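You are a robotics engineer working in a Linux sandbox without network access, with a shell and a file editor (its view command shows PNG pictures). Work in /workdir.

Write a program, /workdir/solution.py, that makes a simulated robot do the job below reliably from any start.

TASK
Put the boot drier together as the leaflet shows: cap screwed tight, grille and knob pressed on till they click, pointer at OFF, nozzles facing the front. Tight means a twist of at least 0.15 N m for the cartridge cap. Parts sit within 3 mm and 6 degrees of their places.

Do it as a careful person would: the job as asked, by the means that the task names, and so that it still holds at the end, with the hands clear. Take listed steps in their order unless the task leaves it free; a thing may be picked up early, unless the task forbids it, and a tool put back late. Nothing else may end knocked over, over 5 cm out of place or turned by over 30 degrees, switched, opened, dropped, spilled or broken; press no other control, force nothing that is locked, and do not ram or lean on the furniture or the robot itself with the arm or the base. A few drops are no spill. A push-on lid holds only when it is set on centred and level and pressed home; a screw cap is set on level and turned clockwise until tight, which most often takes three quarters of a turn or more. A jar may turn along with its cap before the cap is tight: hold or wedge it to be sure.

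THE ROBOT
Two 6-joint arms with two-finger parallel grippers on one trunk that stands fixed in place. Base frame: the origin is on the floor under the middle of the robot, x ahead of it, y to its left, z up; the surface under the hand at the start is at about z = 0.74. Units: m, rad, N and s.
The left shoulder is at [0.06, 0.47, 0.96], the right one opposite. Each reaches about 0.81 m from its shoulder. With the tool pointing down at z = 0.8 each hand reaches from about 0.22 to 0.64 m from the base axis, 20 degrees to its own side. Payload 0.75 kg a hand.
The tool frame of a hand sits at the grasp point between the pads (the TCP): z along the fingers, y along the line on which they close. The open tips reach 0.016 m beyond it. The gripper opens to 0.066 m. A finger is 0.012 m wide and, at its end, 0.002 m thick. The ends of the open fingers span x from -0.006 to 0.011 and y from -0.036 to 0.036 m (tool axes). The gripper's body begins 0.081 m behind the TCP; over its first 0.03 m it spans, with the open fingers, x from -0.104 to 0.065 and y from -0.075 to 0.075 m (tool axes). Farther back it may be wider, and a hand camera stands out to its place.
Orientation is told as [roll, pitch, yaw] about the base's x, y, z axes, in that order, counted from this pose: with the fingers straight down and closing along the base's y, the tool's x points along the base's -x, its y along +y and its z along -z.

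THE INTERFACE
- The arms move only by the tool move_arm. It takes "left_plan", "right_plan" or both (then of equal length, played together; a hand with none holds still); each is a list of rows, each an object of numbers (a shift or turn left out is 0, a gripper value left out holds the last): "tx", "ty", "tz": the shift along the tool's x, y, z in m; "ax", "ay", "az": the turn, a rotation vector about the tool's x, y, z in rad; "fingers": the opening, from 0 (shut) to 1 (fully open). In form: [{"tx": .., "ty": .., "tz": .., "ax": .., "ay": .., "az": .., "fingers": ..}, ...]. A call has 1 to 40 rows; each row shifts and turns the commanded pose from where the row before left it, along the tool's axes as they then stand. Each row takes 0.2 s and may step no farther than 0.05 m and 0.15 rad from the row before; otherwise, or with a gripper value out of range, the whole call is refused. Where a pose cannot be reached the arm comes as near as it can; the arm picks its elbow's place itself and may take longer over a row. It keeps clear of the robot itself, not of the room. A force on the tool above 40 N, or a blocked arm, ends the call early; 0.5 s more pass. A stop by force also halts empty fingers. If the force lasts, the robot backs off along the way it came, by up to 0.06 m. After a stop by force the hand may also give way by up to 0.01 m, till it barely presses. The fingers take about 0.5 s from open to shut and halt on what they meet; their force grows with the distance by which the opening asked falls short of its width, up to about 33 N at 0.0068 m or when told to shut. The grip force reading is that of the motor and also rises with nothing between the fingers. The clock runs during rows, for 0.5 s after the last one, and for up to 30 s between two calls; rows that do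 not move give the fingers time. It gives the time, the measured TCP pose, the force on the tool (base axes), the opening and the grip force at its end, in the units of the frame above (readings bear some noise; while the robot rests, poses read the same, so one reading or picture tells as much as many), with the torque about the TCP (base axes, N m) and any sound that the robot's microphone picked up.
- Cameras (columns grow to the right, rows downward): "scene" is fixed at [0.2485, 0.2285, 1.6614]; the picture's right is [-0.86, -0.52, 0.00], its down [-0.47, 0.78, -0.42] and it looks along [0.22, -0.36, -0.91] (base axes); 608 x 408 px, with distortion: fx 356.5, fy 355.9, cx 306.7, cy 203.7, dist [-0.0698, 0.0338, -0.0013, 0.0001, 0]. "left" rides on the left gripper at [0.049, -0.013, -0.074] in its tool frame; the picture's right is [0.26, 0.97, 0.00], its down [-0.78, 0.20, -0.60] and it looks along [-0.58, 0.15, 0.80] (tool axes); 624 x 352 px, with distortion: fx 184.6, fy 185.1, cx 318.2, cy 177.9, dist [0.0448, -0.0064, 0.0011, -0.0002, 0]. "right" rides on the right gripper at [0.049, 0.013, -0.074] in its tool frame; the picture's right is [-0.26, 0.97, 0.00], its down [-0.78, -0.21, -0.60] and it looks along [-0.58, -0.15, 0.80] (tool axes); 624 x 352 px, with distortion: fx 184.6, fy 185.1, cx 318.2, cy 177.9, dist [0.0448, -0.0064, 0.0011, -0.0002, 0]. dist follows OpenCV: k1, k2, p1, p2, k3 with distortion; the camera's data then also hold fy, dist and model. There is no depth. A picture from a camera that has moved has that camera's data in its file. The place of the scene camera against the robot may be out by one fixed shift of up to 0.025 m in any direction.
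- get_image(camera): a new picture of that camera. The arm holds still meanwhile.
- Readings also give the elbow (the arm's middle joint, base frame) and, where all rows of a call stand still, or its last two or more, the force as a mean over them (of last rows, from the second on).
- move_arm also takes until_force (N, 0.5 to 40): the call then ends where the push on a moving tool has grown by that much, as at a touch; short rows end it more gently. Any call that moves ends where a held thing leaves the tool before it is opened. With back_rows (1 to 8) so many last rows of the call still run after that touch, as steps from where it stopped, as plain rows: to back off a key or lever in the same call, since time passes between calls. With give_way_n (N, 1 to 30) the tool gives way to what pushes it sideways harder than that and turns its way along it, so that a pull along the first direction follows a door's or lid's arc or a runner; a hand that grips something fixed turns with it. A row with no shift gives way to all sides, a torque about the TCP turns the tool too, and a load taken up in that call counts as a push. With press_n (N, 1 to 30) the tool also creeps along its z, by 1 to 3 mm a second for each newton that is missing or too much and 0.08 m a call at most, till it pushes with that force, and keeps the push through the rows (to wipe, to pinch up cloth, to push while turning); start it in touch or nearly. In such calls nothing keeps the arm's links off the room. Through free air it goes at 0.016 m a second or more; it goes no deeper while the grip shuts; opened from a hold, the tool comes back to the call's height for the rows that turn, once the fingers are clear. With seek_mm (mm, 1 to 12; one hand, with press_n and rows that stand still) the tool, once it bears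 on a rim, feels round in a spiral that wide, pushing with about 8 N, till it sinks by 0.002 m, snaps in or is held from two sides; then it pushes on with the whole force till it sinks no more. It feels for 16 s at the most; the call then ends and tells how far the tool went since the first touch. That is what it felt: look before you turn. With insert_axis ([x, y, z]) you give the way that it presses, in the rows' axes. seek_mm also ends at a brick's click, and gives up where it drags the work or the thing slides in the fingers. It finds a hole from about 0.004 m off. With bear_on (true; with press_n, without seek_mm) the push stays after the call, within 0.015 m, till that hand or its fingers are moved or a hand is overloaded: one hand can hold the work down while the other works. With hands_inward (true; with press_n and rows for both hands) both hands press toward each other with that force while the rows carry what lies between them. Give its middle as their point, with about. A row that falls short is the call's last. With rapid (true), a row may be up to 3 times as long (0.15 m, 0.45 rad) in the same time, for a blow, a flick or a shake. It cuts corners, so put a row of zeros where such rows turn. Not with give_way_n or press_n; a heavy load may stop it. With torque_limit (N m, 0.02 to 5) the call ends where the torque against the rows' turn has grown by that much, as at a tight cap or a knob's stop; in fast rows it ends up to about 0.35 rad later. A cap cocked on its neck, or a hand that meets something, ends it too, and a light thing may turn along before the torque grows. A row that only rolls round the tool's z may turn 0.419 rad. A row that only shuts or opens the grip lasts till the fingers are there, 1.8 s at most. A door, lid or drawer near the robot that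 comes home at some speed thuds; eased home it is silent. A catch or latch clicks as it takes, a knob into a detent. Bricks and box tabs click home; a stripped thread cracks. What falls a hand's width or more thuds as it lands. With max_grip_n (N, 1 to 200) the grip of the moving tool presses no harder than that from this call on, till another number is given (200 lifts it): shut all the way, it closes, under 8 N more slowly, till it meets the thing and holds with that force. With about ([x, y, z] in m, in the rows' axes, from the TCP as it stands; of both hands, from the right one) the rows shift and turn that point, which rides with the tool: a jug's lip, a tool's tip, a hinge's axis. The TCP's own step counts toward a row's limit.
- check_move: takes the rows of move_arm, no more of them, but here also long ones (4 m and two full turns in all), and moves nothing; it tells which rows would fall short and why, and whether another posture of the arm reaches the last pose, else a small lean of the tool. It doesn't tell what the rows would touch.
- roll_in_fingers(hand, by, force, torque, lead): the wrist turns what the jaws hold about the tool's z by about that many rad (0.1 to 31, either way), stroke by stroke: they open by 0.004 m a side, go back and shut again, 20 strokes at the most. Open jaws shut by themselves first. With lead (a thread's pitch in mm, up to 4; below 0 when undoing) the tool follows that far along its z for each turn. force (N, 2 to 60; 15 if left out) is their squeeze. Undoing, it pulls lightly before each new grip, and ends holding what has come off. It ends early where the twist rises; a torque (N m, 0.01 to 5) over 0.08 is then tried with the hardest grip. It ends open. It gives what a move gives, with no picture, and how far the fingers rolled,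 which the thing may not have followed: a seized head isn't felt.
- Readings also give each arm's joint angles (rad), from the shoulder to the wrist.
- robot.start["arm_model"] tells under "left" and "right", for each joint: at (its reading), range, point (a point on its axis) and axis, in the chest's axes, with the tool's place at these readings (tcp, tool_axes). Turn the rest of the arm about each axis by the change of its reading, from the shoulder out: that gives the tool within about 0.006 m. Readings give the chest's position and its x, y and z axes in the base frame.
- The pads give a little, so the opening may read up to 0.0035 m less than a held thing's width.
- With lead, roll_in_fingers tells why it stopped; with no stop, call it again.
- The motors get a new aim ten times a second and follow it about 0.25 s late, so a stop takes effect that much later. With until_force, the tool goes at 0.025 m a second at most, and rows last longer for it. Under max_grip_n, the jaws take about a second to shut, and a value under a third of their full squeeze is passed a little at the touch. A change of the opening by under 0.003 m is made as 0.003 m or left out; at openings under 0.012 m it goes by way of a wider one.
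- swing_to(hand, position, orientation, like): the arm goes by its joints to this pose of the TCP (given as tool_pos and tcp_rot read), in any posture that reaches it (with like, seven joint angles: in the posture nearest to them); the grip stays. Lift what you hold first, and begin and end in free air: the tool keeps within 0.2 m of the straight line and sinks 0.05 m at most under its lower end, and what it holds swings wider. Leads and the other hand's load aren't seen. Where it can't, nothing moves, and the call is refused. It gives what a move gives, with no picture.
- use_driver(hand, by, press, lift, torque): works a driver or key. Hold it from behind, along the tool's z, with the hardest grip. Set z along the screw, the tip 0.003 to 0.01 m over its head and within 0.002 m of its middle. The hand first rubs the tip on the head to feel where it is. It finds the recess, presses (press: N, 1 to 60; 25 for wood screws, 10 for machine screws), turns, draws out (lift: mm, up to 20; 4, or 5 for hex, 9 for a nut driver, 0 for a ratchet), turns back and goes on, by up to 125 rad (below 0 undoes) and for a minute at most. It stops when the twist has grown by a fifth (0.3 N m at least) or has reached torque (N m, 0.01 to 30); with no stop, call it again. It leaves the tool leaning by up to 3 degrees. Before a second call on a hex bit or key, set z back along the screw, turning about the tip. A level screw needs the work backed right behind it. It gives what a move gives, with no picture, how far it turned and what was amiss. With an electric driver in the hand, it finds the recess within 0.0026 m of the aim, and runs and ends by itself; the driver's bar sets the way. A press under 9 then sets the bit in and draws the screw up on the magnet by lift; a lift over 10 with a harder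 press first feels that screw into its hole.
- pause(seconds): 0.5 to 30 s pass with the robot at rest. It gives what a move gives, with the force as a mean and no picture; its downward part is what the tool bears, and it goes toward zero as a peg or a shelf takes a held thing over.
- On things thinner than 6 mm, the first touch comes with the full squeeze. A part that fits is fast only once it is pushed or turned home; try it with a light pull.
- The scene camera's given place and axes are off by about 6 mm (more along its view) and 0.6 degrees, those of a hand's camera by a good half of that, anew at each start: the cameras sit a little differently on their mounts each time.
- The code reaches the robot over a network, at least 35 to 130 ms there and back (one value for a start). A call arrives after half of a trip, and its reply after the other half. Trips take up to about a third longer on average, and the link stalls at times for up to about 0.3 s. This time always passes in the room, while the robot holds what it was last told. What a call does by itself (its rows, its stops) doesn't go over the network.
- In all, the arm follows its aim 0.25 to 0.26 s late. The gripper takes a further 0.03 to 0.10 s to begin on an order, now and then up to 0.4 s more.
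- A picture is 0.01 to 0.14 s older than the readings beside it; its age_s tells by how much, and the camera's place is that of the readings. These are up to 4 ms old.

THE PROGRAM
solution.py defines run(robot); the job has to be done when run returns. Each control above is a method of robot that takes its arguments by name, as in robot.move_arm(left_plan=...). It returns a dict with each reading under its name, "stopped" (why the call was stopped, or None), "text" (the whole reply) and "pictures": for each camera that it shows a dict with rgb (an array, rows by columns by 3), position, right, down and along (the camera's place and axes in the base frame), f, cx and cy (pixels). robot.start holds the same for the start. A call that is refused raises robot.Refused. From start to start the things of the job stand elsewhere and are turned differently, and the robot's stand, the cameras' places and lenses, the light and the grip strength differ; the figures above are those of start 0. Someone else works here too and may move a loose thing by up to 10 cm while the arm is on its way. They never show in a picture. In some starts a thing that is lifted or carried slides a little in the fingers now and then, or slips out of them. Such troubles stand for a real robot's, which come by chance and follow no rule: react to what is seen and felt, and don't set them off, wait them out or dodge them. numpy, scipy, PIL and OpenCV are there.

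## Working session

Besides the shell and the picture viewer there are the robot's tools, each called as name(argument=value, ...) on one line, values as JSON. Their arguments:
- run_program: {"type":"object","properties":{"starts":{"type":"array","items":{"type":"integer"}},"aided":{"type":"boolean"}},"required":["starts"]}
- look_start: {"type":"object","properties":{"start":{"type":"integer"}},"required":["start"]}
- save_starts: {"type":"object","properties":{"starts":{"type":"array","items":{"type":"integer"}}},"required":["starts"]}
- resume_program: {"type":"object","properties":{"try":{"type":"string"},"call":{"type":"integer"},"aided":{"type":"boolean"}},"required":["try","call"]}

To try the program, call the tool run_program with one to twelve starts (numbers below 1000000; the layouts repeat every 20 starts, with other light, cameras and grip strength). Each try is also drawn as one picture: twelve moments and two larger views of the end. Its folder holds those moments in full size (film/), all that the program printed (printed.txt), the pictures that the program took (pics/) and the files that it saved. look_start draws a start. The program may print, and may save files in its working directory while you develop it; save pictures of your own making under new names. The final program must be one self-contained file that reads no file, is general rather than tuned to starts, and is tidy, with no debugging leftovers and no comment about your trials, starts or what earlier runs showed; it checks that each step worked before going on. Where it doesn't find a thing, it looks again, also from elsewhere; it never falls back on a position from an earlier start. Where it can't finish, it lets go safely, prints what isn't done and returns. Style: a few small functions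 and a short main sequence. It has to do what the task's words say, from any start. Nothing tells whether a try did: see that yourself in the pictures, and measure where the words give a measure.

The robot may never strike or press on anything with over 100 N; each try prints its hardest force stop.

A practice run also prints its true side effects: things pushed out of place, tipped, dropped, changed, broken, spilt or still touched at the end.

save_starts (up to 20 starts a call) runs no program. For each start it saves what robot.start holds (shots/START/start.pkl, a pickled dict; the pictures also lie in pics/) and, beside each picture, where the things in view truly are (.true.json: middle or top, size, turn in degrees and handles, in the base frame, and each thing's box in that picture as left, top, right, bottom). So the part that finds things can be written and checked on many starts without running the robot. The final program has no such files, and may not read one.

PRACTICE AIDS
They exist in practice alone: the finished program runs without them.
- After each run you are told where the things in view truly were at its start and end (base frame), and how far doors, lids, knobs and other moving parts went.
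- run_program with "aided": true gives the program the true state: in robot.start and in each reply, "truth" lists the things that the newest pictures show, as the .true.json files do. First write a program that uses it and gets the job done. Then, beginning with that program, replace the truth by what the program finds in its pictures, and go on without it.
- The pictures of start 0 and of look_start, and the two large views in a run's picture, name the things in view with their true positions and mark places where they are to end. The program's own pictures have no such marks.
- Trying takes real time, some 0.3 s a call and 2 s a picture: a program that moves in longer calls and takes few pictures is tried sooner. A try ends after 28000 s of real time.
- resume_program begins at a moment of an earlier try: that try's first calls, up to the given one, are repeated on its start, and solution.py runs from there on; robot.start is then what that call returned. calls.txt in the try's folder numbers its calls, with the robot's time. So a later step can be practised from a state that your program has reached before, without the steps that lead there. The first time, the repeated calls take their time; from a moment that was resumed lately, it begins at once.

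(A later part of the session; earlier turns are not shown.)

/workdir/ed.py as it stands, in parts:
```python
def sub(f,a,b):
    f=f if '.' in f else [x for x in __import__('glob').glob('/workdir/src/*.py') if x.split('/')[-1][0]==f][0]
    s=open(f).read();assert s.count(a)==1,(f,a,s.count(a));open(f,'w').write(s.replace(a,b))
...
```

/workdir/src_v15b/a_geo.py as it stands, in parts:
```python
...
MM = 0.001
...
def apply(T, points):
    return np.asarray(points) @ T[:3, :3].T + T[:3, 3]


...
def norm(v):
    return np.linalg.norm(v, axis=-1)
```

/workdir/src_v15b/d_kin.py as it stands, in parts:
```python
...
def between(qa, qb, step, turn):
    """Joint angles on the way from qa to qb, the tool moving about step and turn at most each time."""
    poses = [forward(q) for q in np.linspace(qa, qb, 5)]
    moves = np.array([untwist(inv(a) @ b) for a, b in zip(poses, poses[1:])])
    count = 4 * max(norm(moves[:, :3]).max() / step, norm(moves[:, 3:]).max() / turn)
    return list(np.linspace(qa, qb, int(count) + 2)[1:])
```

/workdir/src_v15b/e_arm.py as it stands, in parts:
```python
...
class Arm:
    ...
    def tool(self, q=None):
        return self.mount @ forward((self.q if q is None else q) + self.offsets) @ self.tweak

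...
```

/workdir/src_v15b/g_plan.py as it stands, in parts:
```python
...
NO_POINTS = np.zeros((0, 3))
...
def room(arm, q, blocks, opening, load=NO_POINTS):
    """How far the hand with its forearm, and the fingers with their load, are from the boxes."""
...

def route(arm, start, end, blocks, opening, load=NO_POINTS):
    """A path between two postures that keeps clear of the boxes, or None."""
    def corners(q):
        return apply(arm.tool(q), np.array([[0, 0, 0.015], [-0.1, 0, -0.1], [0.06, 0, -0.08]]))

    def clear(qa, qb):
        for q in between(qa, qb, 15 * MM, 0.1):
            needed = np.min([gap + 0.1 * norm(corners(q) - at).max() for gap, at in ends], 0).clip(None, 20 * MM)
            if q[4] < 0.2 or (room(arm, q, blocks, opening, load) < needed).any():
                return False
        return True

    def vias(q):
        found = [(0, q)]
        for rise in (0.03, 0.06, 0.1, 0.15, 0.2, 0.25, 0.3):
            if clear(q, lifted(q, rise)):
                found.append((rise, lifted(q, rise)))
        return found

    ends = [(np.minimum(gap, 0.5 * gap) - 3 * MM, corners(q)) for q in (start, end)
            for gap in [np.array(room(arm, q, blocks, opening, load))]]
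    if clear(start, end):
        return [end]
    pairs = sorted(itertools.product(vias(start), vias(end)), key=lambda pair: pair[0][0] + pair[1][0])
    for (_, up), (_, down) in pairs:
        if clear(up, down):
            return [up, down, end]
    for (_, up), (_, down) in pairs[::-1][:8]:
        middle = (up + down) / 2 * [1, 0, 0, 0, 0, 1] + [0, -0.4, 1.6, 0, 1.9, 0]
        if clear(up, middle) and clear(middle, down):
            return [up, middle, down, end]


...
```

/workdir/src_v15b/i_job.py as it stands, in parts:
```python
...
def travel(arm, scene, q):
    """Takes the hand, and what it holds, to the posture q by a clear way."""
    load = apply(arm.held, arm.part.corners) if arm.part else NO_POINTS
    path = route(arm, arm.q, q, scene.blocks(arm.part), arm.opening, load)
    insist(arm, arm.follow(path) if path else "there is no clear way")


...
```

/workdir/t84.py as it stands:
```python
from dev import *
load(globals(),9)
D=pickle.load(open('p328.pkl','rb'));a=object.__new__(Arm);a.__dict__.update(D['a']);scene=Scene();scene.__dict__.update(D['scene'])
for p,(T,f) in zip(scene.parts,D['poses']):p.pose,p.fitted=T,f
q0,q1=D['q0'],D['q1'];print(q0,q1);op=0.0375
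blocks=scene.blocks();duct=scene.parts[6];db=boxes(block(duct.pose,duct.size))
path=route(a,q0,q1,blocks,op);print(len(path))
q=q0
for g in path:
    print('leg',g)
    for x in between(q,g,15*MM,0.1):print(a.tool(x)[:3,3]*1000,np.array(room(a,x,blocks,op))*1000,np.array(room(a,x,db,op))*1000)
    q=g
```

View /workdir/v/m.png

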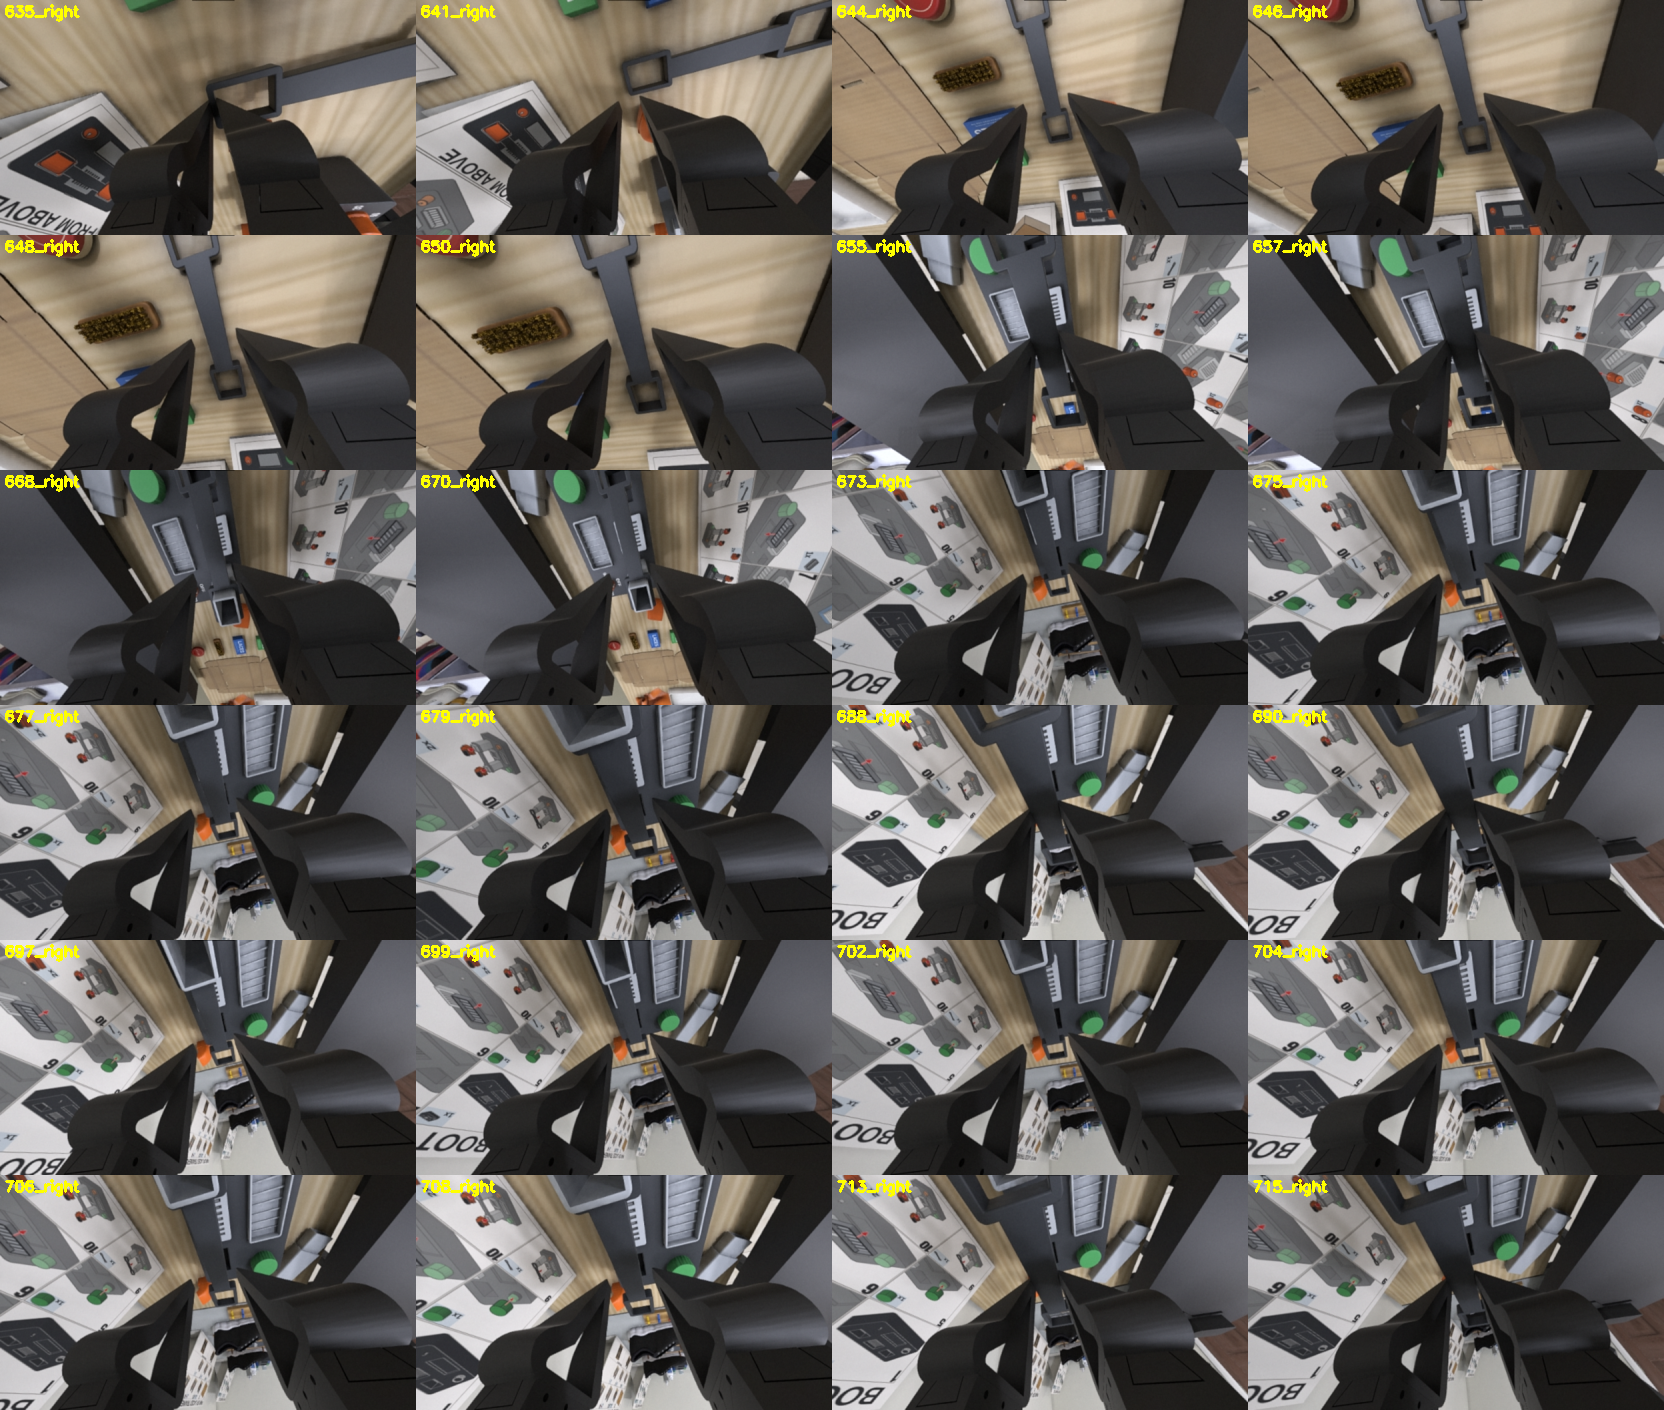

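```bash
cd /workdir; cat ed.py; python3 - <<'E'
from ed import *
sub('g','''def route(arm, start, end, blocks, opening, load=NO_POINTS):
    """A path between two postures that keeps clear of the boxes, or None."""
    def corners(q):
        return apply(arm.tool(q), np.array([[0, 0, 0.015], [-0.1, 0, -0.1], [0.06, 0, -0.08]]))

    def clear(qa, qb):
        for q in between(qa, qb, 15 * MM, 0.1):
            needed = np.min([gap + 0.1 * norm(corners(q) - at).max() for gap, at in ends], 0).clip(None, 20 * MM)
            if q[4] < 0.2 or (room(arm, q, blocks, opening, load) < needed).any():
                return False
        return True
''','''def route(arm, start, end, blocks, opening, load=NO_POINTS, berths=(1,)):
    """A path between two postures that keeps clear of the boxes, or None. A wider berth is worth a higher way."""
    def corners(q):
        return apply(arm.tool(q), np.array([[0, 0, 0.015], [-0.1, 0, -0.1], [0.06, 0, -0.08]]))

    def clear(qa, qb, berth=1):
        for q in between(qa, qb, 15 * MM, 0.1):
            needed = np.min([gap + 0.1 * berth * norm(corners(q) - at).max() for gap, at in ends], 0)
            if q[4] < 0.2 or (room(arm, q, blocks, opening, load) < needed.clip(None, (14 + 6 * berth) * MM)).any():
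                return False
        return True
''')
sub('g','''    if clear(start, end):
        return [end]
    pairs = sorted(itertools.product(vias(start), vias(end)), key=lambda pair: pair[0][0] + pair[1][0])
    for (_, up), (_, down) in pairs:
        if clear(up, down):
            return [up, down, end]
    for (_, up), (_, down) in pairs[::-1][:8]:
''','''    if clear(start, end, max(berths)):
        return [end]
    ways = [(rise + fall - 0.06 * berth, berth, up, down)
            for (rise, up), (fall, down), berth in itertools.product(vias(start), vias(end), berths)]
    ways.sort(key=lambda way: way[0])
    for cost, berth, up, down in ways:
        if clear(up, down, berth):
            LOG('      way %.2f berth %d' % (cost + 0.06 * berth, berth)) if len(berths) > 1 else 0  #D
            return [via for via in (up, down) if via is not start and via is not end] + [end]
    for _, _, up, down in [way for way in ways[::-1] if way[1] == 1][:8]:
''')
sub('g','''    for cost, berth, up, down in ways:
        if clear(up, down, berth):
            LOG('      way %.2f berth %d' % (cost + 0.06 * berth, berth)) if len(berths) > 1 else 0  #D
''','''    for _, berth, up, down in ways:
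        if clear(up, down, berth):
            LOG('      way %.2f berth %d' % (_ + 0.06 * berth, berth)) if len(berths) > 1 else 0  #D
''')
sub('i','''arm.opening, load)
    insist''','''arm.opening, load, berths=(1, 2, 3))
    insist''')
E
grep -n "def follow" -A24 src/e_arm.py; sed -i 's/path=route(a,q0,q1,blocks,op)/LOG=print;t=time.time();path=route(a,q0,q1,blocks,op,berths=(1,2,3));print(time.time()-t)/' t84.py; python3 t84.py
```

```text
def sub(f,a,b):
    f=f if '.' in f else [x for x in __import__('glob').glob('/workdir/src/*.py') if x.split('/')[-1][0]==f][0]
    s=open(f).read();assert s.count(a)==1,(f,a,s.count(a));open(f,'w').write(s.replace(a,b))
def block(f,a,b,new):
    f=f if '.' in f else [x for x in __import__('glob').glob('/workdir/src/*.py') if x.split('/')[-1][0]==f][0]
    s=open(f).read();i=s.index(a);j=s.index(b,i) if b else len(s);open(f,'w').write(s[:i]+new+s[j:])
89:    def follow(self, path, step=35 * MM, touching=False, **options):
90-        """Goes through the joint angles of the path, each joint's aim leading by its play.
91-
92-        Unless it may be touching something, it reckons the aims anew from where the joints come to rest.
93-        """
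94-        aims, q, lead = [self.aim], self.q, self.aim - upheld(self.q)
95-        for goal in path:
96-            moves = np.abs(goal - q) > 0.8e-3
97-            self.way = np.where(moves, np.sign(goal - q), self.way)
98-            lead = np.where(moves, self.way * PLAY / 2, lead)
99-            if np.abs(upheld(q) + lead - aims[-1]).max() > 3e-3:
100-                aims += between(aims[-1], upheld(q) + lead, 35 * MM, 0.12)
101-            before, q = q, np.where(moves, goal, q)
102-            aims += between(aims[-1], upheld(q) + lead, step, min(0.12, 6 * step))
103-        stopped = self.send(rows_through([forward(aim) for aim in aims + aims[-1:]]), **options)
104-        LOG('      arrive', (self.tool()[:3, 3] - self.tool(q)[:3, 3]) * 1000) if step > 0.02 else 0  #D
105-        if stopped or np.abs(q - self.q).max() > 0.08:
106-            self.lost_aim()
107-            return stopped
108-        share = np.where(np.abs(self.q - before) < 0.8e-3, 0.35, 0.5)  # less for a joint that stuck
109-        self.aim = np.where(moves & (not touching), upheld(self.q) + self.way * PLAY * share, aims[-1])
110-
111-    def lost_aim(self):
112-        """Reckons the aim anew after the robot has changed it by itself."""
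113-        self.aim = self.q if "now the measured one" in self.reply["text"] else upheld(self.q) + self.way * PLAY / 2
[ 0.8633  0.7511  0.8644  0.2905  1.2653 -0.7329] [ 1.2006  0.8111  1.0483  0.1926  1.3239 -1.9858]
      way 0.10 berth 3
0.16983485221862793
2
leg [ 0.8633  0.6231  0.7588  0.2776  1.4897 -0.6663]
[-56.593   39.0055 213.2839] [40.      2.0288] [40.      2.0288]
[-54.0367  36.7379 227.7826] [40.    16.657] [40.    16.657]
[-51.1291  34.2482 242.1984] [40.     31.3465] [40.     31.3465]
[-47.8727  31.5374 256.519 ] [40. 40.] [40. 40.]
[-44.2699  28.6067 270.7324] [40. 40.] [40. 40.]
[-40.3238  25.4575 284.8264] [40. 40.] [40. 40.]
[-36.0375  22.0913 298.7891] [40. 40.] [40. 40.]
leg [ 1.2006  0.8111  1.0483  0.1926  1.3239 -1.9858]
[-41.8094  14.4333 287.4503] [40. 40.] [40. 40.]
[-47.2566   6.5222 276.1127] [40. 40.] [40. 40.]
[-52.3695  -1.6295 264.7823] [40. 40.] [40. 40.]
[-57.1389 -10.009  253.4655] [40. 40.] [40. 40.]
[-61.5561 -18.603  242.1684] [40.     37.5233] [40.     37.5233]
[-65.6131 -27.3978 230.8972] [40.    35.259] [40.    35.259]
[-69.3021 -36.3797 219.6581] [40.     37.1931] [40.     37.1931]
[-72.6161 -45.5344 208.4571] [40.     39.4348] [40.     39.4348]
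[-75.5486 -54.8473 197.3004] [40. 40.] [40. 40.]
[-78.0935 -64.3037 186.1941] [40. 40.] [40. 40.]
[-80.2455 -73.8885 175.1441] [40. 40.] [40. 40.]
[-81.9998 -83.5863 164.1565] [40. 40.] [40. 40.]
[-83.3521 -93.3818 153.2373] [40. 40.] [40. 40.]
[ -84.2989 -103.2591  142.3924] [40. 40.] [40. 40.]
[ -84.8371 -113.2024  131.6278] [40. 40.] [40. 40.]
[ -84.9644 -123.1956  120.9493] [40.     36.6802] [40.     36.6802]
[ -84.6792 -133.2225  110.363 ] [40.     28.5715] [40.     28.5715]
[ -83.9802 -143.2669   99.8745] [40.     21.5369] [40.     21.5369]
```

```bash
cd /workdir; python3 - <<'E'
from ed import *
sub('g','''for via in (up, down) if via is not start and via is not end] + [end]''','''for via in (up, up, down, down) if via is not start and via is not end] + [end]''')
sub('g','''    """A path between two postures that keeps clear of the boxes, or None. A wider berth is worth a higher way."""
''','''    """A path between two postures that keeps clear of the boxes, or None.

    A wider berth is worth a higher way. Corners are given twice, so that the trailing arm doesn't cut them.
    """
''')
E
sed -n '/^def route/,/^class Grip/p' src/g_plan.py; python3 t84.py | head -12; python3 dev.py 9 dbg.py; cp -r src src_v16
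```

```text
def route(arm, start, end, blocks, opening, load=NO_POINTS, berths=(1,)):
    """A path between two postures that keeps clear of the boxes, or None.

    A wider berth is worth a higher way. Corners are given twice, so that the trailing arm doesn't cut them.
    """
    def corners(q):
        return apply(arm.tool(q), np.array([[0, 0, 0.015], [-0.1, 0, -0.1], [0.06, 0, -0.08]]))

    def clear(qa, qb, berth=1):
        for q in between(qa, qb, 15 * MM, 0.1):
            needed = np.min([gap + 0.1 * berth * norm(corners(q) - at).max() for gap, at in ends], 0)
            if q[4] < 0.2 or (room(arm, q, blocks, opening, load) < needed.clip(None, (14 + 6 * berth) * MM)).any():
                return False
        return True

    def vias(q):
        found = [(0, q)]
        for rise in (0.03, 0.06, 0.1, 0.15, 0.2, 0.25, 0.3):
            if clear(q, lifted(q, rise)):
                found.append((rise, lifted(q, rise)))
        return found

    ends = [(np.minimum(gap, 0.5 * gap) - 3 * MM, corners(q)) for q in (start, end)
            for gap in [np.array(room(arm, q, blocks, opening, load))]]
    if clear(start, end, max(berths)):
        return [end]
    ways = [(rise + fall - 0.06 * berth, berth, up, down)
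            for (rise, up), (fall, down), berth in itertools.product(vias(start), vias(end), berths)]
    ways.sort(key=lambda way: way[0])
    for _, berth, up, down in ways:
        if clear(up, down, berth):
            LOG('      way %.2f berth %d' % (_ + 0.06 * berth, berth)) if len(berths) > 1 else 0  #D
            return [via for via in (up, up, down, down) if via is not start and via is not end] + [end]
    for _, _, up, down in [way for way in ways[::-1] if way[1] == 1][:8]:
        middle = (up + down) / 2 * [1, 0, 0, 0, 0, 1] + [0, -0.4, 1.6, 0, 1.9, 0]
        if clear(up, middle) and clear(middle, down):
            return [up, middle, down, end]


class Grip:
[ 0.8633  0.7511  0.8644  0.2905  1.2653 -0.7329] [ 1.2006  0.8111  1.0483  0.1926  1.3239 -1.9858]
      way 0.10 berth 3
0.17286229133605957
3
leg [ 0.8633  0.6231  0.7588  0.2776  1.4897 -0.6663]
[-56.593   39.0055 213.2839] [40.      2.0288] [40.      2.0288]
[-54.0367  36.7379 227.7826] [40.    16.657] [40.    16.657]
[-51.1291  34.2482 242.1984] [40.     31.3465] [40.     31.3465]
[-47.8727  31.5374 256.519 ] [40. 40.] [40. 40.]
[-44.2699  28.6067 270.7324] [40. 40.] [40. 40.]
[-40.3238  25.4575 284.8264] [40. 40.] [40. 40.]
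[-36.0375  22.0913 298.7891] [40. 40.] [40. 40.]
```

run_program(starts=[330,331,332,333,334,335,336,337,338,339])

```text
start 330: the program ran to its end; ended at 792 s after 362 calls; force stops 0; side effects: none; picture: runs/050_start330/film.png
truly, at the start (base frame, m): boot drier base middle [0.373, 0.078, 0.775], turned -89.0 degrees; pleated air filter middle [0.226, 0.265, 0.75], turned -71.0 degrees; scent cartridge middle [0.503, 0.054, 0.765], turned 82.0 degrees; drip catcher middle [0.305, -0.164, 0.749], turned 88.0 degrees; air duct middle [0.503, 0.183, 0.819], turned 150.0 degrees; shoe nozzle middle [0.464, 0.263, 0.774], turned 71.0 degrees; air duct middle [0.502, -0.124, 0.819], turned 132.0 degrees; shoe nozzle middle [0.411, -0.105, 0.774], turned -79.0 degrees; duct brace middle [0.217, 0.059, 0.747], turned -86.0 degrees; filter grille middle [0.325, 0.282, 0.747], turned 96.0 degrees; cartridge cap middle [0.397, 0.335, 0.753], turned -95.0 degrees; timer knob middle [0.225, -0.104, 0.75], turned -120.0 degrees; yellow lace strap middle [0.405, 0.437, 0.757], turned -90.0 degrees; leaflet middle [0.634, 0.077, 0.88], turned -91.0 degrees; blue lace strap middle [0.365, 0.437, 0.757], turned -90.0 degrees; red lace strap middle [0.325, 0.437, 0.757], turned -90.0 degrees
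truly, at the end (base frame, m): boot drier base middle [0.374, 0.077, 0.775], turned -89.0 degrees; pleated air filter middle [0.413, 0.078, 0.799], turned 91.0 degrees; drip catcher middle [0.333, 0.076, 0.802], turned -89.0 degrees; air duct middle [0.412, 0.157, 0.853], turned 91.0 degrees; shoe nozzle middle [0.41, 0.157, 0.947], turned -89.0 degrees; air duct middle [0.415, -0.003, 0.853], turned 92.0 degrees; shoe nozzle middle [0.413, -0.002, 0.947], turned -88.0 degrees; duct brace middle [0.414, 0.077, 0.906], turned 91.0 degrees; filter grille middle [0.414, 0.077, 0.808], turned 91.0 degrees; cartridge cap middle [0.332, 0.173, 0.814], turned 166.0 degrees; timer knob middle [0.332, -0.021, 0.811], turned -88.0 degrees; tongue of the washed left trainer middle [0.362, 0.552, 0.828], turned to -0.0 degrees (shut 0.0, open 50.0); green lace strap middle [0.245, 0.437, 0.757], turned -90.0 degrees; white lace strap middle [0.285, 0.437, 0.757], turned -90.0 degrees; red lace strap middle [0.325, 0.437, 0.757], turned -90.0 degrees; blue lace strap middle [0.365, 0.437, 0.757], turned -90.0 degrees
truly, parts that move: tongue of the washed left trainer turns from 0 (shut) to 50 (open) degrees: -0 at the start, -0 to -0 on the way, -0 at the end; brown box left front ear turns from 90 (shut) to 0 (open) degrees: -0 at the start, -0 to -0 on the way, -0 at the end; brown box wall top turns from 90 (shut) to 0 (open) degrees: -0 at the start, -0 to -0 on the way, -0 at the end
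calls 361 real 1679 s cpu 174 MB 311
The boot drier is put together.

start 331: the program ran to its end; ended at 948 s after 435 calls; force stops 0; side effects: none; picture: runs/050_start331/film.png
truly, at the start (base frame, m): boot drier base middle [0.411, 0.06, 0.775], turned -92.0 degrees; pleated air filter middle [0.288, 0.311, 0.75], turned -77.0 degrees; scent cartridge middle [0.533, 0.193, 0.765], turned 15.0 degrees; drip catcher middle [0.387, -0.172, 0.749], turned -83.0 degrees; air duct middle [0.565, 0.35, 0.819], turned 17.0 degrees; shoe nozzle middle [0.542, 0.254, 0.774], turned -25.0 degrees; air duct middle [0.546, 0.089, 0.819], turned -31.0 degrees; shoe nozzle middle [0.492, -0.15, 0.774], turned -82.0 degrees; duct brace middle [0.271, 0.061, 0.747], turned -86.0 degrees; filter grille middle [0.375, 0.301, 0.747], turned 78.0 degrees; cartridge cap middle [0.467, 0.282, 0.753], turned -101.0 degrees; timer knob middle [0.258, -0.094, 0.75], turned -124.0 degrees; suede brush middle [0.368, -0.315, 0.749], turned -90.0 degrees; red polish tin middle [0.285, -0.315, 0.748], turned -90.0 degrees; spare laces middle [0.445, -0.315, 0.748], turned -90.0 degrees; red lace strap middle [0.375, 0.437, 0.757], turned -90.0 degrees
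truly, at the end (base frame, m): boot drier base middle [0.411, 0.06, 0.775], turned -92.0 degrees; pleated air filter middle [0.451, 0.059, 0.799], turned -91.0 degrees; drip catcher middle [0.371, 0.062, 0.802], turned 88.0 degrees; air duct middle [0.453, 0.139, 0.853], turned -92.0 degrees; shoe nozzle middle [0.451, 0.139, 0.947], turned -92.0 degrees; air duct middle [0.449, -0.02, 0.853], turned 89.0 degrees; shoe nozzle middle [0.446, -0.02, 0.947], turned -92.0 degrees; duct brace middle [0.451, 0.06, 0.906], turned 88.0 degrees; filter grille middle [0.451, 0.059, 0.808], turned -92.0 degrees; cartridge cap middle [0.374, 0.158, 0.814], turned -125.0 degrees; timer knob middle [0.364, -0.036, 0.811], turned -91.0 degrees; tongue of the washed left trainer middle [0.412, 0.552, 0.828], turned to -0.0 degrees (shut 0.0, open 50.0); green lace strap middle [0.295, 0.437, 0.757], turned -90.0 degrees; white lace strap middle [0.335, 0.437, 0.757], turned -90.0 degrees; red lace strap middle [0.375, 0.437, 0.757], turned -90.0 degrees; brown box left front ear middle [0.31, -0.417, 0.741], turned to -0.0 degrees (shut 90.0, open 0.0)
truly, parts that move: tongue of the washed left trainer turns from 0 (shut) to 50 (open) degrees: -0 at the start, -0 to -0 on the way, -0 at the end; brown box left front ear turns from 90 (shut) to 0 (open) degrees: -0 at the start, -0 to -0 on the way, -0 at the end; brown box inner wall turns from 90 (shut) to 0 (open) degrees: 0 at the start, 0 to 0 on the way, 0 at the end; brown box left side turns from 90 (shut) to 0 (open) degrees: 0 at the start, 0 to 0 on the way, 0 at the end; brown box left back ear turns from 90 (shut) to 0 (open) degrees: 0 at the start, 0 to 0 on the way, 0 at the end; brown box wall top turns from 90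 (shut) to 0 (open) degrees: -0 at the start, -0 to -0 on the way, -0 at the end
Trying again: the knob doesn't sit right for pressing
calls 432 real 2020 s cpu 186 MB 308
The boot drier is put together.

start 332: the program ran to its end; ended at 750 s after 376 calls; force stops 0; side effects: none; picture: runs/050_start332/film.png
truly, at the start (base frame, m): boot drier base middle [0.365, 0.065, 0.775], turned -90.0 degrees; pleated air filter middle [0.213, 0.252, 0.75], turned -95.0 degrees; scent cartridge middle [0.226, 0.184, 0.765], turned 123.0 degrees; drip catcher middle [0.319, -0.168, 0.749], turned -99.0 degrees; air duct middle [0.488, 0.191, 0.819], turned 68.0 degrees; shoe nozzle middle [0.485, 0.285, 0.774], turned -122.0 degrees; air duct middle [0.501, -0.229, 0.819], turned -115.0 degrees; shoe nozzle middle [0.435, -0.133, 0.774], turned -61.0 degrees; duct brace middle [0.218, 0.03, 0.747], turned -88.0 degrees; filter grille middle [0.324, 0.322, 0.747], turned -168.0 degrees; cartridge cap middle [0.375, 0.248, 0.753], turned -76.0 degrees; timer knob middle [0.226, -0.154, 0.75], turned -156.0 degrees; suede brush middle [0.318, -0.315, 0.749], turned -90.0 degrees; spare laces middle [0.395, -0.315, 0.748], turned -90.0 degrees; red polish tin middle [0.235, -0.315, 0.748], turned -90.0 degrees; suede eraser middle [0.472, -0.315, 0.748], turned -90.0 degrees
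truly, at the end (base frame, m): boot drier base middle [0.365, 0.066, 0.775], turned -90.0 degrees; pleated air filter middle [0.406, 0.065, 0.799], turned 90.0 degrees; drip catcher middle [0.326, 0.066, 0.802], turned 90.0 degrees; air duct middle [0.406, 0.145, 0.853], turned -90.0 degrees; shoe nozzle middle [0.403, 0.145, 0.947], turned -90.0 degrees; air duct middle [0.406, -0.015, 0.853], turned -90.0 degrees; shoe nozzle middle [0.403, -0.015, 0.947], turned -90.0 degrees; duct brace middle [0.406, 0.065, 0.906], turned 90.0 degrees; filter grille middle [0.405, 0.066, 0.808], turned 90.0 degrees; cartridge cap middle [0.325, 0.163, 0.814], turned -73.0 degrees; timer knob middle [0.321, -0.031, 0.811], turned -89.0 degrees; tongue of the washed left trainer middle [0.362, 0.552, 0.828], turned to -0.0 degrees (shut 0.0, open 50.0); green lace strap middle [0.245, 0.437, 0.757], turned -90.0 degrees; white lace strap middle [0.285, 0.437, 0.757], turned -90.0 degrees; red lace strap middle [0.325, 0.437, 0.757], turned -90.0 degrees; blue lace strap middle [0.365, 0.437, 0.757], turned -90.0 degrees
truly, parts that move: tongue of the washed left trainer turns from 0 (shut) to 50 (open) degrees: -0 at the start, -0 to -0 on the way, -0 at the end; brown box left front ear turns from 90 (shut) to 0 (open) degrees: -0 at the start, -0 to -0 on the way, -0 at the end; brown box wall top turns from 90 (shut) to 0 (open) degrees: -0 at the start, -0 to -0 on the way, -0 at the end; brown box left lid wing turns from 90 (shut) to 0 (open) degrees: 0 at the start, 0 to 0 on the way, 0 at the end; brown box left back ear turns from 90 (shut) to 0 (open) degrees: 0 at the start, 0 to 0 on the way, 0 at the end
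calls 373 real 1546 s cpu 124 MB 306
The boot drier is put together.

start 333: the program ran to its end; ended at 839 s after 399 calls; force stops 1, the hardest at 40 N; side effects: none; picture: runs/050_start333/film.png
truly, at the start (base frame, m): boot drier base middle [0.426, -0.027, 0.775], turned -90.0 degrees; pleated air filter middle [0.284, 0.219, 0.75], turned -76.0 degrees; scent cartridge middle [0.559, 0.084, 0.765], turned -45.0 degrees; drip catcher middle [0.329, -0.317, 0.749], turned -179.0 degrees; air duct middle [0.652, 0.238, 0.819], turned -36.0 degrees; shoe nozzle middle [0.524, 0.169, 0.774], turned -129.0 degrees; air duct middle [0.615, -0.308, 0.819], turned -49.0 degrees; shoe nozzle middle [0.468, -0.226, 0.774], turned -95.0 degrees; duct brace middle [0.274, 0.017, 0.747], turned -83.0 degrees; filter grille middle [0.383, 0.178, 0.747], turned 179.0 degrees; cartridge cap middle [0.49, 0.247, 0.753], turned -175.0 degrees; timer knob middle [0.305, -0.181, 0.75], turned 164.0 degrees; spare laces middle [0.445, -0.415, 0.748], turned -90.0 degrees; suede brush middle [0.368, -0.415, 0.749], turned -90.0 degrees; suede eraser middle [0.522, -0.415, 0.748], turned -90.0 degrees; red polish tin middle [0.285, -0.415, 0.748], turned -90.0 degrees
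truly, at the end (base frame, m): boot drier base middle [0.426, -0.027, 0.775], turned -90.0 degrees; pleated air filter middle [0.466, -0.028, 0.799], turned 89.0 degrees; drip catcher middle [0.387, -0.027, 0.802], turned -90.0 degrees; air duct middle [0.467, 0.053, 0.853], turned -90.0 degrees; shoe nozzle middle [0.465, 0.053, 0.947], turned -90.0 degrees; air duct middle [0.466, -0.108, 0.853], turned -90.0 degrees; shoe nozzle middle [0.464, -0.108, 0.947], turned -90.0 degrees; duct brace middle [0.466, -0.028, 0.906], turned -90.0 degrees; filter grille middle [0.466, -0.027, 0.808], turned 89.0 degrees; cartridge cap middle [0.387, 0.07, 0.814], turned -157.0 degrees; timer knob middle [0.381, -0.124, 0.811], turned -93.0 degrees; tongue of the washed left trainer middle [0.412, 0.452, 0.828], turned to -0.0 degrees (shut 0.0, open 50.0); green lace strap middle [0.295, 0.337, 0.757], turned -90.0 degrees; red polish tin middle [0.285, -0.415, 0.748], turned -90.0 degrees; white lace strap middle [0.335, 0.337, 0.757], turned -90.0 degrees; suede brush middle [0.368, -0.415, 0.749], turned -90.0 degrees
truly, parts that move: tongue of the washed left trainer turns from 0 (shut) to 50 (open) degrees: -0 at the start, -0 to -0 on the way, -0 at the end; brown box left front ear turns from 90 (shut) to 0 (open) degrees: -0 at the start, -0 to -0 on the way, -0 at the end; brown box left lid wing turns from 90 (shut) to 0 (open) degrees: 0 at the start, 0 to 0 on the way, 0 at the end
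Trying again: the filter is not in its place
calls 396 real 1725 s cpu 128 MB 310
The boot drier is put together.

start 334: the program ran to its end; ended at 865 s after 414 calls; force stops 0; side effects: none; picture: runs/050_start334/film.png
truly, at the start (base frame, m): boot drier base middle [0.392, -0.041, 0.775], turned -92.0 degrees; pleated air filter middle [0.226, 0.205, 0.75], turned -78.0 degrees; scent cartridge middle [0.462, 0.194, 0.765], turned 113.0 degrees; drip catcher middle [0.367, -0.267, 0.749], turned -85.0 degrees; air duct middle [0.571, 0.23, 0.819], turned -72.0 degrees; shoe nozzle middle [0.395, 0.172, 0.774], turned 36.0 degrees; air duct middle [0.473, -0.34, 0.819], turned 131.0 degrees; shoe nozzle middle [0.478, -0.225, 0.774], turned -64.0 degrees; duct brace middle [0.234, -0.025, 0.747], turned -82.0 degrees; filter grille middle [0.313, 0.182, 0.747], turned -82.0 degrees; cartridge cap middle [0.392, 0.245, 0.753], turned -88.0 degrees; timer knob middle [0.238, -0.243, 0.75], turned -144.0 degrees; spare laces middle [0.395, -0.415, 0.748], turned -90.0 degrees; suede brush middle [0.318, -0.415, 0.749], turned -90.0 degrees; suede eraser middle [0.472, -0.415, 0.748], turned -90.0 degrees; red polish tin middle [0.235, -0.415, 0.748], turned -90.0 degrees
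truly, at the end (base frame, m): boot drier base middle [0.391, -0.04, 0.775], turned -92.0 degrees; pleated air filter middle [0.431, -0.041, 0.799], turned 88.0 degrees; drip catcher middle [0.351, -0.038, 0.802], turned -92.0 degrees; air duct middle [0.433, 0.039, 0.853], turned -92.0 degrees; shoe nozzle middle [0.431, 0.04, 0.947], turned -94.0 degrees; air duct middle [0.429, -0.121, 0.853], turned -92.0 degrees; shoe nozzle middle [0.427, -0.121, 0.947], turned -92.0 degrees; duct brace middle [0.431, -0.041, 0.906], turned -92.0 degrees; filter grille middle [0.431, -0.041, 0.808], turned -92.0 degrees; cartridge cap middle [0.354, 0.059, 0.814], turned -53.0 degrees; timer knob middle [0.344, -0.135, 0.811], turned -93.0 degrees; tongue of the washed left trainer middle [0.362, 0.452, 0.828], turned to -0.0 degrees (shut 0.0, open 50.0); green lace strap middle [0.245, 0.337, 0.757], turned -90.0 degrees; red polish tin middle [0.235, -0.415, 0.748], turned -90.0 degrees; white lace strap middle [0.285, 0.337, 0.757], turned -90.0 degrees; washed left trainer middle [0.36, 0.454, 0.801], turned 90.0 degrees
truly, parts that move: tongue of the washed left trainer turns from 0 (shut) to 50 (open) degrees: -0 at the start, -0 to -0 on the way, -0 at the end; brown box left back ear turns from 90 (shut) to 0 (open) degrees: 0 at the start, 0 to 0 on the way, 0 at the end; brown box left lid wing turns from 90 (shut) to 0 (open) degrees: 0 at the start, 0 to 0 on the way, 0 at the end
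Trying again: the shoe nozzle is no longer where it was
calls 411 real 1876 s cpu 200 MB 303
The boot drier is put together.

start 335: the program ran to its end; ended at 888 s after 411 calls; force stops 0; side effects: none; picture: runs/050_start335/film.png
truly, at the start (base frame, m): boot drier base middle [0.454, -0.07, 0.775], turned -87.0 degrees; pleated air filter middle [0.319, 0.089, 0.75], turned -76.0 degrees; scent cartridge middle [0.575, 0.159, 0.765], turned 96.0 degrees; drip catcher middle [0.518, -0.37, 0.749], turned 0.0 degrees; air duct middle [0.39, 0.196, 0.819], turned 173.0 degrees; shoe nozzle middle [0.495, 0.126, 0.774], turned -88.0 degrees; air duct middle [0.586, -0.191, 0.819], turned -107.0 degrees; shoe nozzle middle [0.538, -0.276, 0.774], turned -42.0 degrees; duct brace middle [0.321, -0.099, 0.747], turned -91.0 degrees; filter grille middle [0.418, 0.12, 0.747], turned -90.0 degrees; cartridge cap middle [0.489, 0.19, 0.753], turned -85.0 degrees; timer knob middle [0.311, -0.305, 0.75], turned -158.0 degrees; red polish tin middle [0.335, -0.465, 0.748], turned -90.0 degrees; suede brush middle [0.418, -0.465, 0.749], turned -90.0 degrees; green lace strap middle [0.345, 0.287, 0.757], turned -90.0 degrees; white lace strap middle [0.385, 0.287, 0.757], turned -90.0 degrees
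truly, at the end (base frame, m): boot drier base middle [0.452, -0.066, 0.775], turned -86.0 degrees; pleated air filter middle [0.492, -0.063, 0.799], turned -86.0 degrees; drip catcher middle [0.413, -0.069, 0.802], turned 94.0 degrees; air duct middle [0.486, 0.017, 0.853], turned -86.0 degrees; shoe nozzle middle [0.484, 0.016, 0.947], turned -86.0 degrees; air duct middle [0.498, -0.142, 0.853], turned -86.0 degrees; shoe nozzle middle [0.495, -0.143, 0.947], turned -86.0 degrees; duct brace middle [0.493, -0.063, 0.906], turned 94.0 degrees; filter grille middle [0.492, -0.063, 0.808], turned -86.0 degrees; cartridge cap middle [0.405, 0.028, 0.814], turned -51.0 degrees; timer knob middle [0.415, -0.166, 0.811], turned -85.0 degrees; tongue of the washed left trainer middle [0.462, 0.402, 0.828], turned to -0.0 degrees (shut 0.0, open 50.0); red polish tin middle [0.335, -0.465, 0.748], turned -90.0 degrees; green lace strap middle [0.345, 0.287, 0.757], turned -90.0 degrees; white lace strap middle [0.385, 0.287, 0.757], turned -90.0 degrees; suede brush middle [0.418, -0.465, 0.749], turned -90.0 degrees
truly, parts that move: tongue of the washed left trainer turns from 0 (shut) to 50 (open) degrees: -0 at the start, -0 to -0 on the way, -0 at the end; brown box left back ear turns from 90 (shut) to 0 (open) degrees: 0 at the start, 0 to 0 on the way, 0 at the end; brown box left front ear turns from 90 (shut) to 0 (open) degrees: -0 at the start, -0 to -0 on the way, -0 at the end
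Trying again: the shoe nozzle is no longer where it was
calls 408 real 1841 s cpu 178 MB 310
The boot drier is put together.

start 336: the program ran to its end; ended at 897 s after 416 calls; force stops 1, the hardest at 40 N; side effects: none; picture: runs/050_start336/film.png
truly, at the start (base frame, m): boot drier base middle [0.358, -0.03, 0.775], turned -87.0 degrees; pleated air filter middle [0.22, 0.217, 0.75], turned -73.0 degrees; scent cartridge middle [0.295, 0.242, 0.765], turned -37.0 degrees; drip catcher middle [0.409, -0.318, 0.749], turned 16.0 degrees; air duct middle [0.491, 0.15, 0.819], turned 148.0 degrees; shoe nozzle middle [0.415, 0.164, 0.774], turned -113.0 degrees; air duct middle [0.501, -0.068, 0.819], turned 0.0 degrees; shoe nozzle middle [0.313, -0.232, 0.774], turned -74.0 degrees; duct brace middle [0.212, 0.015, 0.747], turned -90.0 degrees; filter grille middle [0.317, 0.16, 0.747], turned -84.0 degrees; cartridge cap middle [0.446, 0.243, 0.753], turned -89.0 degrees; timer knob middle [0.234, -0.259, 0.75], turned -163.0 degrees; red lace strap middle [0.325, 0.337, 0.757], turned -90.0 degrees; blue lace strap middle [0.365, 0.337, 0.757], turned -90.0 degrees; white lace strap middle [0.285, 0.337, 0.757], turned -90.0 degrees; yellow lace strap middle [0.405, 0.337, 0.757], turned -90.0 degrees
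truly, at the end (base frame, m): boot drier base middle [0.359, -0.029, 0.775], turned -87.0 degrees; pleated air filter middle [0.399, -0.027, 0.799], turned 93.0 degrees; drip catcher middle [0.319, -0.031, 0.802], turned 93.0 degrees; air duct middle [0.395, 0.052, 0.853], turned 93.0 degrees; shoe nozzle middle [0.392, 0.052, 0.947], turned -86.0 degrees; air duct middle [0.403, -0.108, 0.853], turned 93.0 degrees; shoe nozzle middle [0.401, -0.108, 0.947], turned -87.0 degrees; duct brace middle [0.399, -0.028, 0.906], turned 93.0 degrees; filter grille middle [0.399, -0.027, 0.808], turned 94.0 degrees; cartridge cap middle [0.314, 0.065, 0.814], turned 140.0 degrees; timer knob middle [0.32, -0.129, 0.811], turned -88.0 degrees; tongue of the washed left trainer middle [0.362, 0.452, 0.828], turned to -0.0 degrees (shut 0.0, open 50.0); green lace strap middle [0.245, 0.337, 0.757], turned -90.0 degrees; white lace strap middle [0.285, 0.337, 0.757], turned -90.0 degrees; red polish tin middle [0.235, -0.415, 0.748], turned -90.0 degrees; washed left trainer middle [0.36, 0.454, 0.801], turned 90.0 degrees
truly, parts that move: tongue of the washed left trainer turns from 0 (shut) to 50 (open) degrees: -0 at the start, -0 to -0 on the way, -0 at the end; brown box left back ear turns from 90 (shut) to 0 (open) degrees: 0 at the start, 0 to 0 on the way, 0 at the end; brown box left front ear turns from 90 (shut) to 0 (open) degrees: -0 at the start, -0 to -0 on the way, -0 at the end; brown box left side turns from 90 (shut) to 0 (open) degrees: 0 at the start, 0 to 0 on the way, 0 at the end
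calls 413 real 1858 s cpu 143 MB 310
The boot drier is put together.

start 337: the program ran to its end; ended at 952 s after 436 calls; force stops 0; side effects: none; picture: runs/050_start337/film.png
truly, at the start (base frame, m): boot drier base middle [0.455, -0.024, 0.775], turned -92.0 degrees; pleated air filter middle [0.356, 0.255, 0.75], turned 6.0 degrees; scent cartridge middle [0.569, 0.075, 0.765], turned -99.0 degrees; drip catcher middle [0.364, -0.329, 0.749], turned -178.0 degrees; air duct middle [0.695, 0.258, 0.819], turned -46.0 degrees; shoe nozzle middle [0.518, 0.164, 0.774], turned -120.0 degrees; air duct middle [0.559, -0.319, 0.819], turned -130.0 degrees; shoe nozzle middle [0.52, -0.21, 0.774], turned -79.0 degrees; duct brace middle [0.306, -0.074, 0.747], turned -87.0 degrees; filter grille middle [0.413, 0.169, 0.747], turned -88.0 degrees; cartridge cap middle [0.589, 0.211, 0.753], turned -84.0 degrees; timer knob middle [0.428, -0.248, 0.75], turned -17.0 degrees; red polish tin middle [0.335, -0.415, 0.748], turned -90.0 degrees; suede brush middle [0.418, -0.415, 0.749], turned -90.0 degrees; spare laces middle [0.495, -0.415, 0.748], turned -90.0 degrees; suede eraser middle [0.572, -0.415, 0.748], turned -90.0 degrees
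truly, at the end (base frame, m): boot drier base middle [0.453, -0.021, 0.775], turned -91.0 degrees; pleated air filter middle [0.493, -0.021, 0.799], turned 89.0 degrees; drip catcher middle [0.413, -0.019, 0.802], turned 89.0 degrees; air duct middle [0.495, 0.058, 0.853], turned -91.0 degrees; shoe nozzle middle [0.491, 0.059, 0.947], turned -91.0 degrees; air duct middle [0.491, -0.102, 0.853], turned -92.0 degrees; shoe nozzle middle [0.488, -0.102, 0.947], turned -92.0 degrees; duct brace middle [0.492, -0.021, 0.906], turned 88.0 degrees; filter grille middle [0.492, -0.022, 0.808], turned -91.0 degrees; cartridge cap middle [0.415, 0.077, 0.814], turned -15.0 degrees; timer knob middle [0.406, -0.117, 0.811], turned -95.0 degrees; tongue of the washed left trainer middle [0.462, 0.452, 0.828], turned to -0.0 degrees (shut 0.0, open 50.0); red polish tin middle [0.335, -0.415, 0.748], turned -90.0 degrees; green lace strap middle [0.345, 0.337, 0.757], turned -90.0 degrees; white lace strap middle [0.385, 0.337, 0.757], turned -90.0 degrees; brown box left front ear middle [0.36, -0.517, 0.741], turned to -0.0 degrees (shut 90.0, open 0.0)
truly, parts that move: tongue of the washed left trainer turns from 0 (shut) to 50 (open) degrees: -0 at the start, -0 to -0 on the way, -0 at the end; brown box left front ear turns from 90 (shut) to 0 (open) degrees: -0 at the start, -0 to -0 on the way, -0 at the end; brown box left side turns from 90 (shut) to 0 (open) degrees: 0 at the start, 0 to 0 on the way, 0 at the end; brown box left back ear turns from 90 (shut) to 0 (open) degrees: 0 at the start, 0 to 0 on the way, 0 at the end; brown box left lid wing turns from 90 (shut) to 0 (open) degrees: 0 at the start, 0 to 0 on the way, 0 at the end
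Trying again: the right hand stopped: out of reach
calls 433 real 2093 s cpu 169 MB 307
The boot drier is put together.

start 338: the program ran to its end; ended at 866 s after 390 calls; force stops 2, the hardest at 40 N; side effects: none; picture: runs/050_start338/film.png
truly, at the start (base frame, m): boot drier base middle [0.399, 0.01, 0.775], turned -88.0 degrees; pleated air filter middle [0.293, 0.204, 0.75], turned -115.0 degrees; scent cartridge middle [0.534, 0.0, 0.765], turned 115.0 degrees; drip catcher middle [0.489, -0.208, 0.749], turned -79.0 degrees; air duct middle [0.63, 0.283, 0.819], turned -159.0 degrees; shoe nozzle middle [0.463, 0.202, 0.774], turned -143.0 degrees; air duct middle [0.405, -0.258, 0.819], turned -5.0 degrees; shoe nozzle middle [0.376, -0.171, 0.774], turned -80.0 degrees; duct brace middle [0.259, 0.047, 0.747], turned -92.0 degrees; filter grille middle [0.374, 0.253, 0.747], turned -103.0 degrees; cartridge cap middle [0.522, 0.294, 0.753], turned -91.0 degrees; timer knob middle [0.305, -0.247, 0.75], turned -160.0 degrees; white lace strap middle [0.335, 0.387, 0.757], turned -90.0 degrees; red lace strap middle [0.375, 0.387, 0.757], turned -90.0 degrees; green lace strap middle [0.295, 0.387, 0.757], turned -90.0 degrees; blue lace strap middle [0.415, 0.387, 0.757], turned -90.0 degrees
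truly, at the end (base frame, m): boot drier base middle [0.399, 0.01, 0.775], turned -89.0 degrees; pleated air filter middle [0.439, 0.01, 0.799], turned 91.0 degrees; drip catcher middle [0.359, 0.009, 0.802], turned 91.0 degrees; air duct middle [0.437, 0.09, 0.853], turned 92.0 degrees; shoe nozzle middle [0.434, 0.09, 0.947], turned -89.0 degrees; air duct middle [0.441, -0.07, 0.853], turned -89.0 degrees; shoe nozzle middle [0.438, -0.07, 0.947], turned -89.0 degrees; duct brace middle [0.439, 0.01, 0.906], turned 91.0 degrees; filter grille middle [0.439, 0.011, 0.808], turned 92.0 degrees; cartridge cap middle [0.356, 0.106, 0.814], turned -27.0 degrees; timer knob middle [0.357, -0.088, 0.811], turned -87.0 degrees; tongue of the washed left trainer middle [0.412, 0.502, 0.828], turned to -0.0 degrees (shut 0.0, open 50.0); green lace strap middle [0.295, 0.387, 0.757], turned -90.0 degrees; white lace strap middle [0.335, 0.387, 0.757], turned -90.0 degrees; red polish tin middle [0.285, -0.365, 0.748], turned -90.0 degrees; red lace strap middle [0.375, 0.387, 0.757], turned -90.0 degrees
truly, parts that move: tongue of the washed left trainer turns from 0 (shut) to 50 (open) degrees: -0 at the start, -0 to -0 on the way, -0 at the end; brown box left side turns from 90 (shut) to 0 (open) degrees: 0 at the start, 0 to 0 on the way, 0 at the end; brown box left front ear turns from 90 (shut) to 0 (open) degrees: -0 at the start, -0 to -0 on the way, -0 at the end
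calls 389 real 1797 s cpu 162 MB 308
The boot drier is put together.

start 339: the program ran to its end; ended at 935 s after 451 calls; force stops 0; side effects: none; picture: runs/050_start339/film.png
truly, at the start (base frame, m): boot drier base middle [0.475, -0.017, 0.775], turned -88.0 degrees; pleated air filter middle [0.297, 0.165, 0.75], turned -91.0 degrees; scent cartridge middle [0.593, 0.029, 0.765], turned 117.0 degrees; drip catcher middle [0.471, -0.3, 0.749], turned 174.0 degrees; air duct middle [0.623, 0.239, 0.819], turned 4.0 degrees; shoe nozzle middle [0.527, 0.173, 0.774], turned -162.0 degrees; air duct middle [0.598, -0.22, 0.819], turned -154.0 degrees; shoe nozzle middle [0.503, -0.212, 0.774], turned -66.0 degrees; duct brace middle [0.326, -0.008, 0.747], turned -85.0 degrees; filter grille middle [0.417, 0.17, 0.747], turned -87.0 degrees; cartridge cap middle [0.456, 0.249, 0.753], turned 55.0 degrees; timer knob middle [0.32, -0.224, 0.75], turned -138.0 degrees; red polish tin middle [0.335, -0.415, 0.748], turned -90.0 degrees; suede brush middle [0.418, -0.415, 0.749], turned -90.0 degrees; spare laces middle [0.495, -0.415, 0.748], turned -90.0 degrees; green lace strap middle [0.345, 0.337, 0.757], turned -90.0 degrees
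truly, at the end (base frame, m): boot drier base middle [0.475, -0.017, 0.775], turned -88.0 degrees; pleated air filter middle [0.515, -0.016, 0.799], turned -88.0 degrees; drip catcher middle [0.436, -0.018, 0.802], turned -88.0 degrees; air duct middle [0.512, 0.065, 0.853], turned 92.0 degrees; shoe nozzle middle [0.51, 0.064, 0.947], turned -88.0 degrees; air duct middle [0.519, -0.095, 0.853], turned -88.0 degrees; shoe nozzle middle [0.517, -0.095, 0.947], turned -88.0 degrees; duct brace middle [0.516, -0.015, 0.906], turned 92.0 degrees; filter grille middle [0.515, -0.015, 0.808], turned -88.0 degrees; cartridge cap middle [0.431, 0.078, 0.814], turned 59.0 degrees; timer knob middle [0.435, -0.116, 0.811], turned -88.0 degrees; tongue of the washed left trainer middle [0.462, 0.452, 0.828], turned to -0.0 degrees (shut 0.0, open 50.0); green lace strap middle [0.345, 0.337, 0.757], turned -90.0 degrees; red polish tin middle [0.335, -0.415, 0.748], turned -90.0 degrees; white lace strap middle [0.385, 0.337, 0.757], turned -90.0 degrees; brown box left front ear middle [0.361, -0.517, 0.741], turned to -0.0 degrees (shut 90.0, open 0.0)
truly, parts that move: tongue of the washed left trainer turns from 0 (shut) to 50 (open) degrees: -0 at the start, -0 to -0 on the way, -0 at the end; brown box left side turns from 90 (shut) to 0 (open) degrees: 0 at the start, 0 to 0 on the way, 0 at the end; brown box left back ear turns from 90 (shut) to 0 (open) degrees: 0 at the start, 0 to 0 on the way, 0 at the end; brown box left front ear turns from 90 (shut) to 0 (open) degrees: -0 at the start, -0 to -0 on the way, -0 at the end
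Trying again: the drip catcher is no longer where it was
Trying again: the air duct is not in the fingers
calls 448 real 2046 s cpu 289 MB 310
The boot drier is put together.
```

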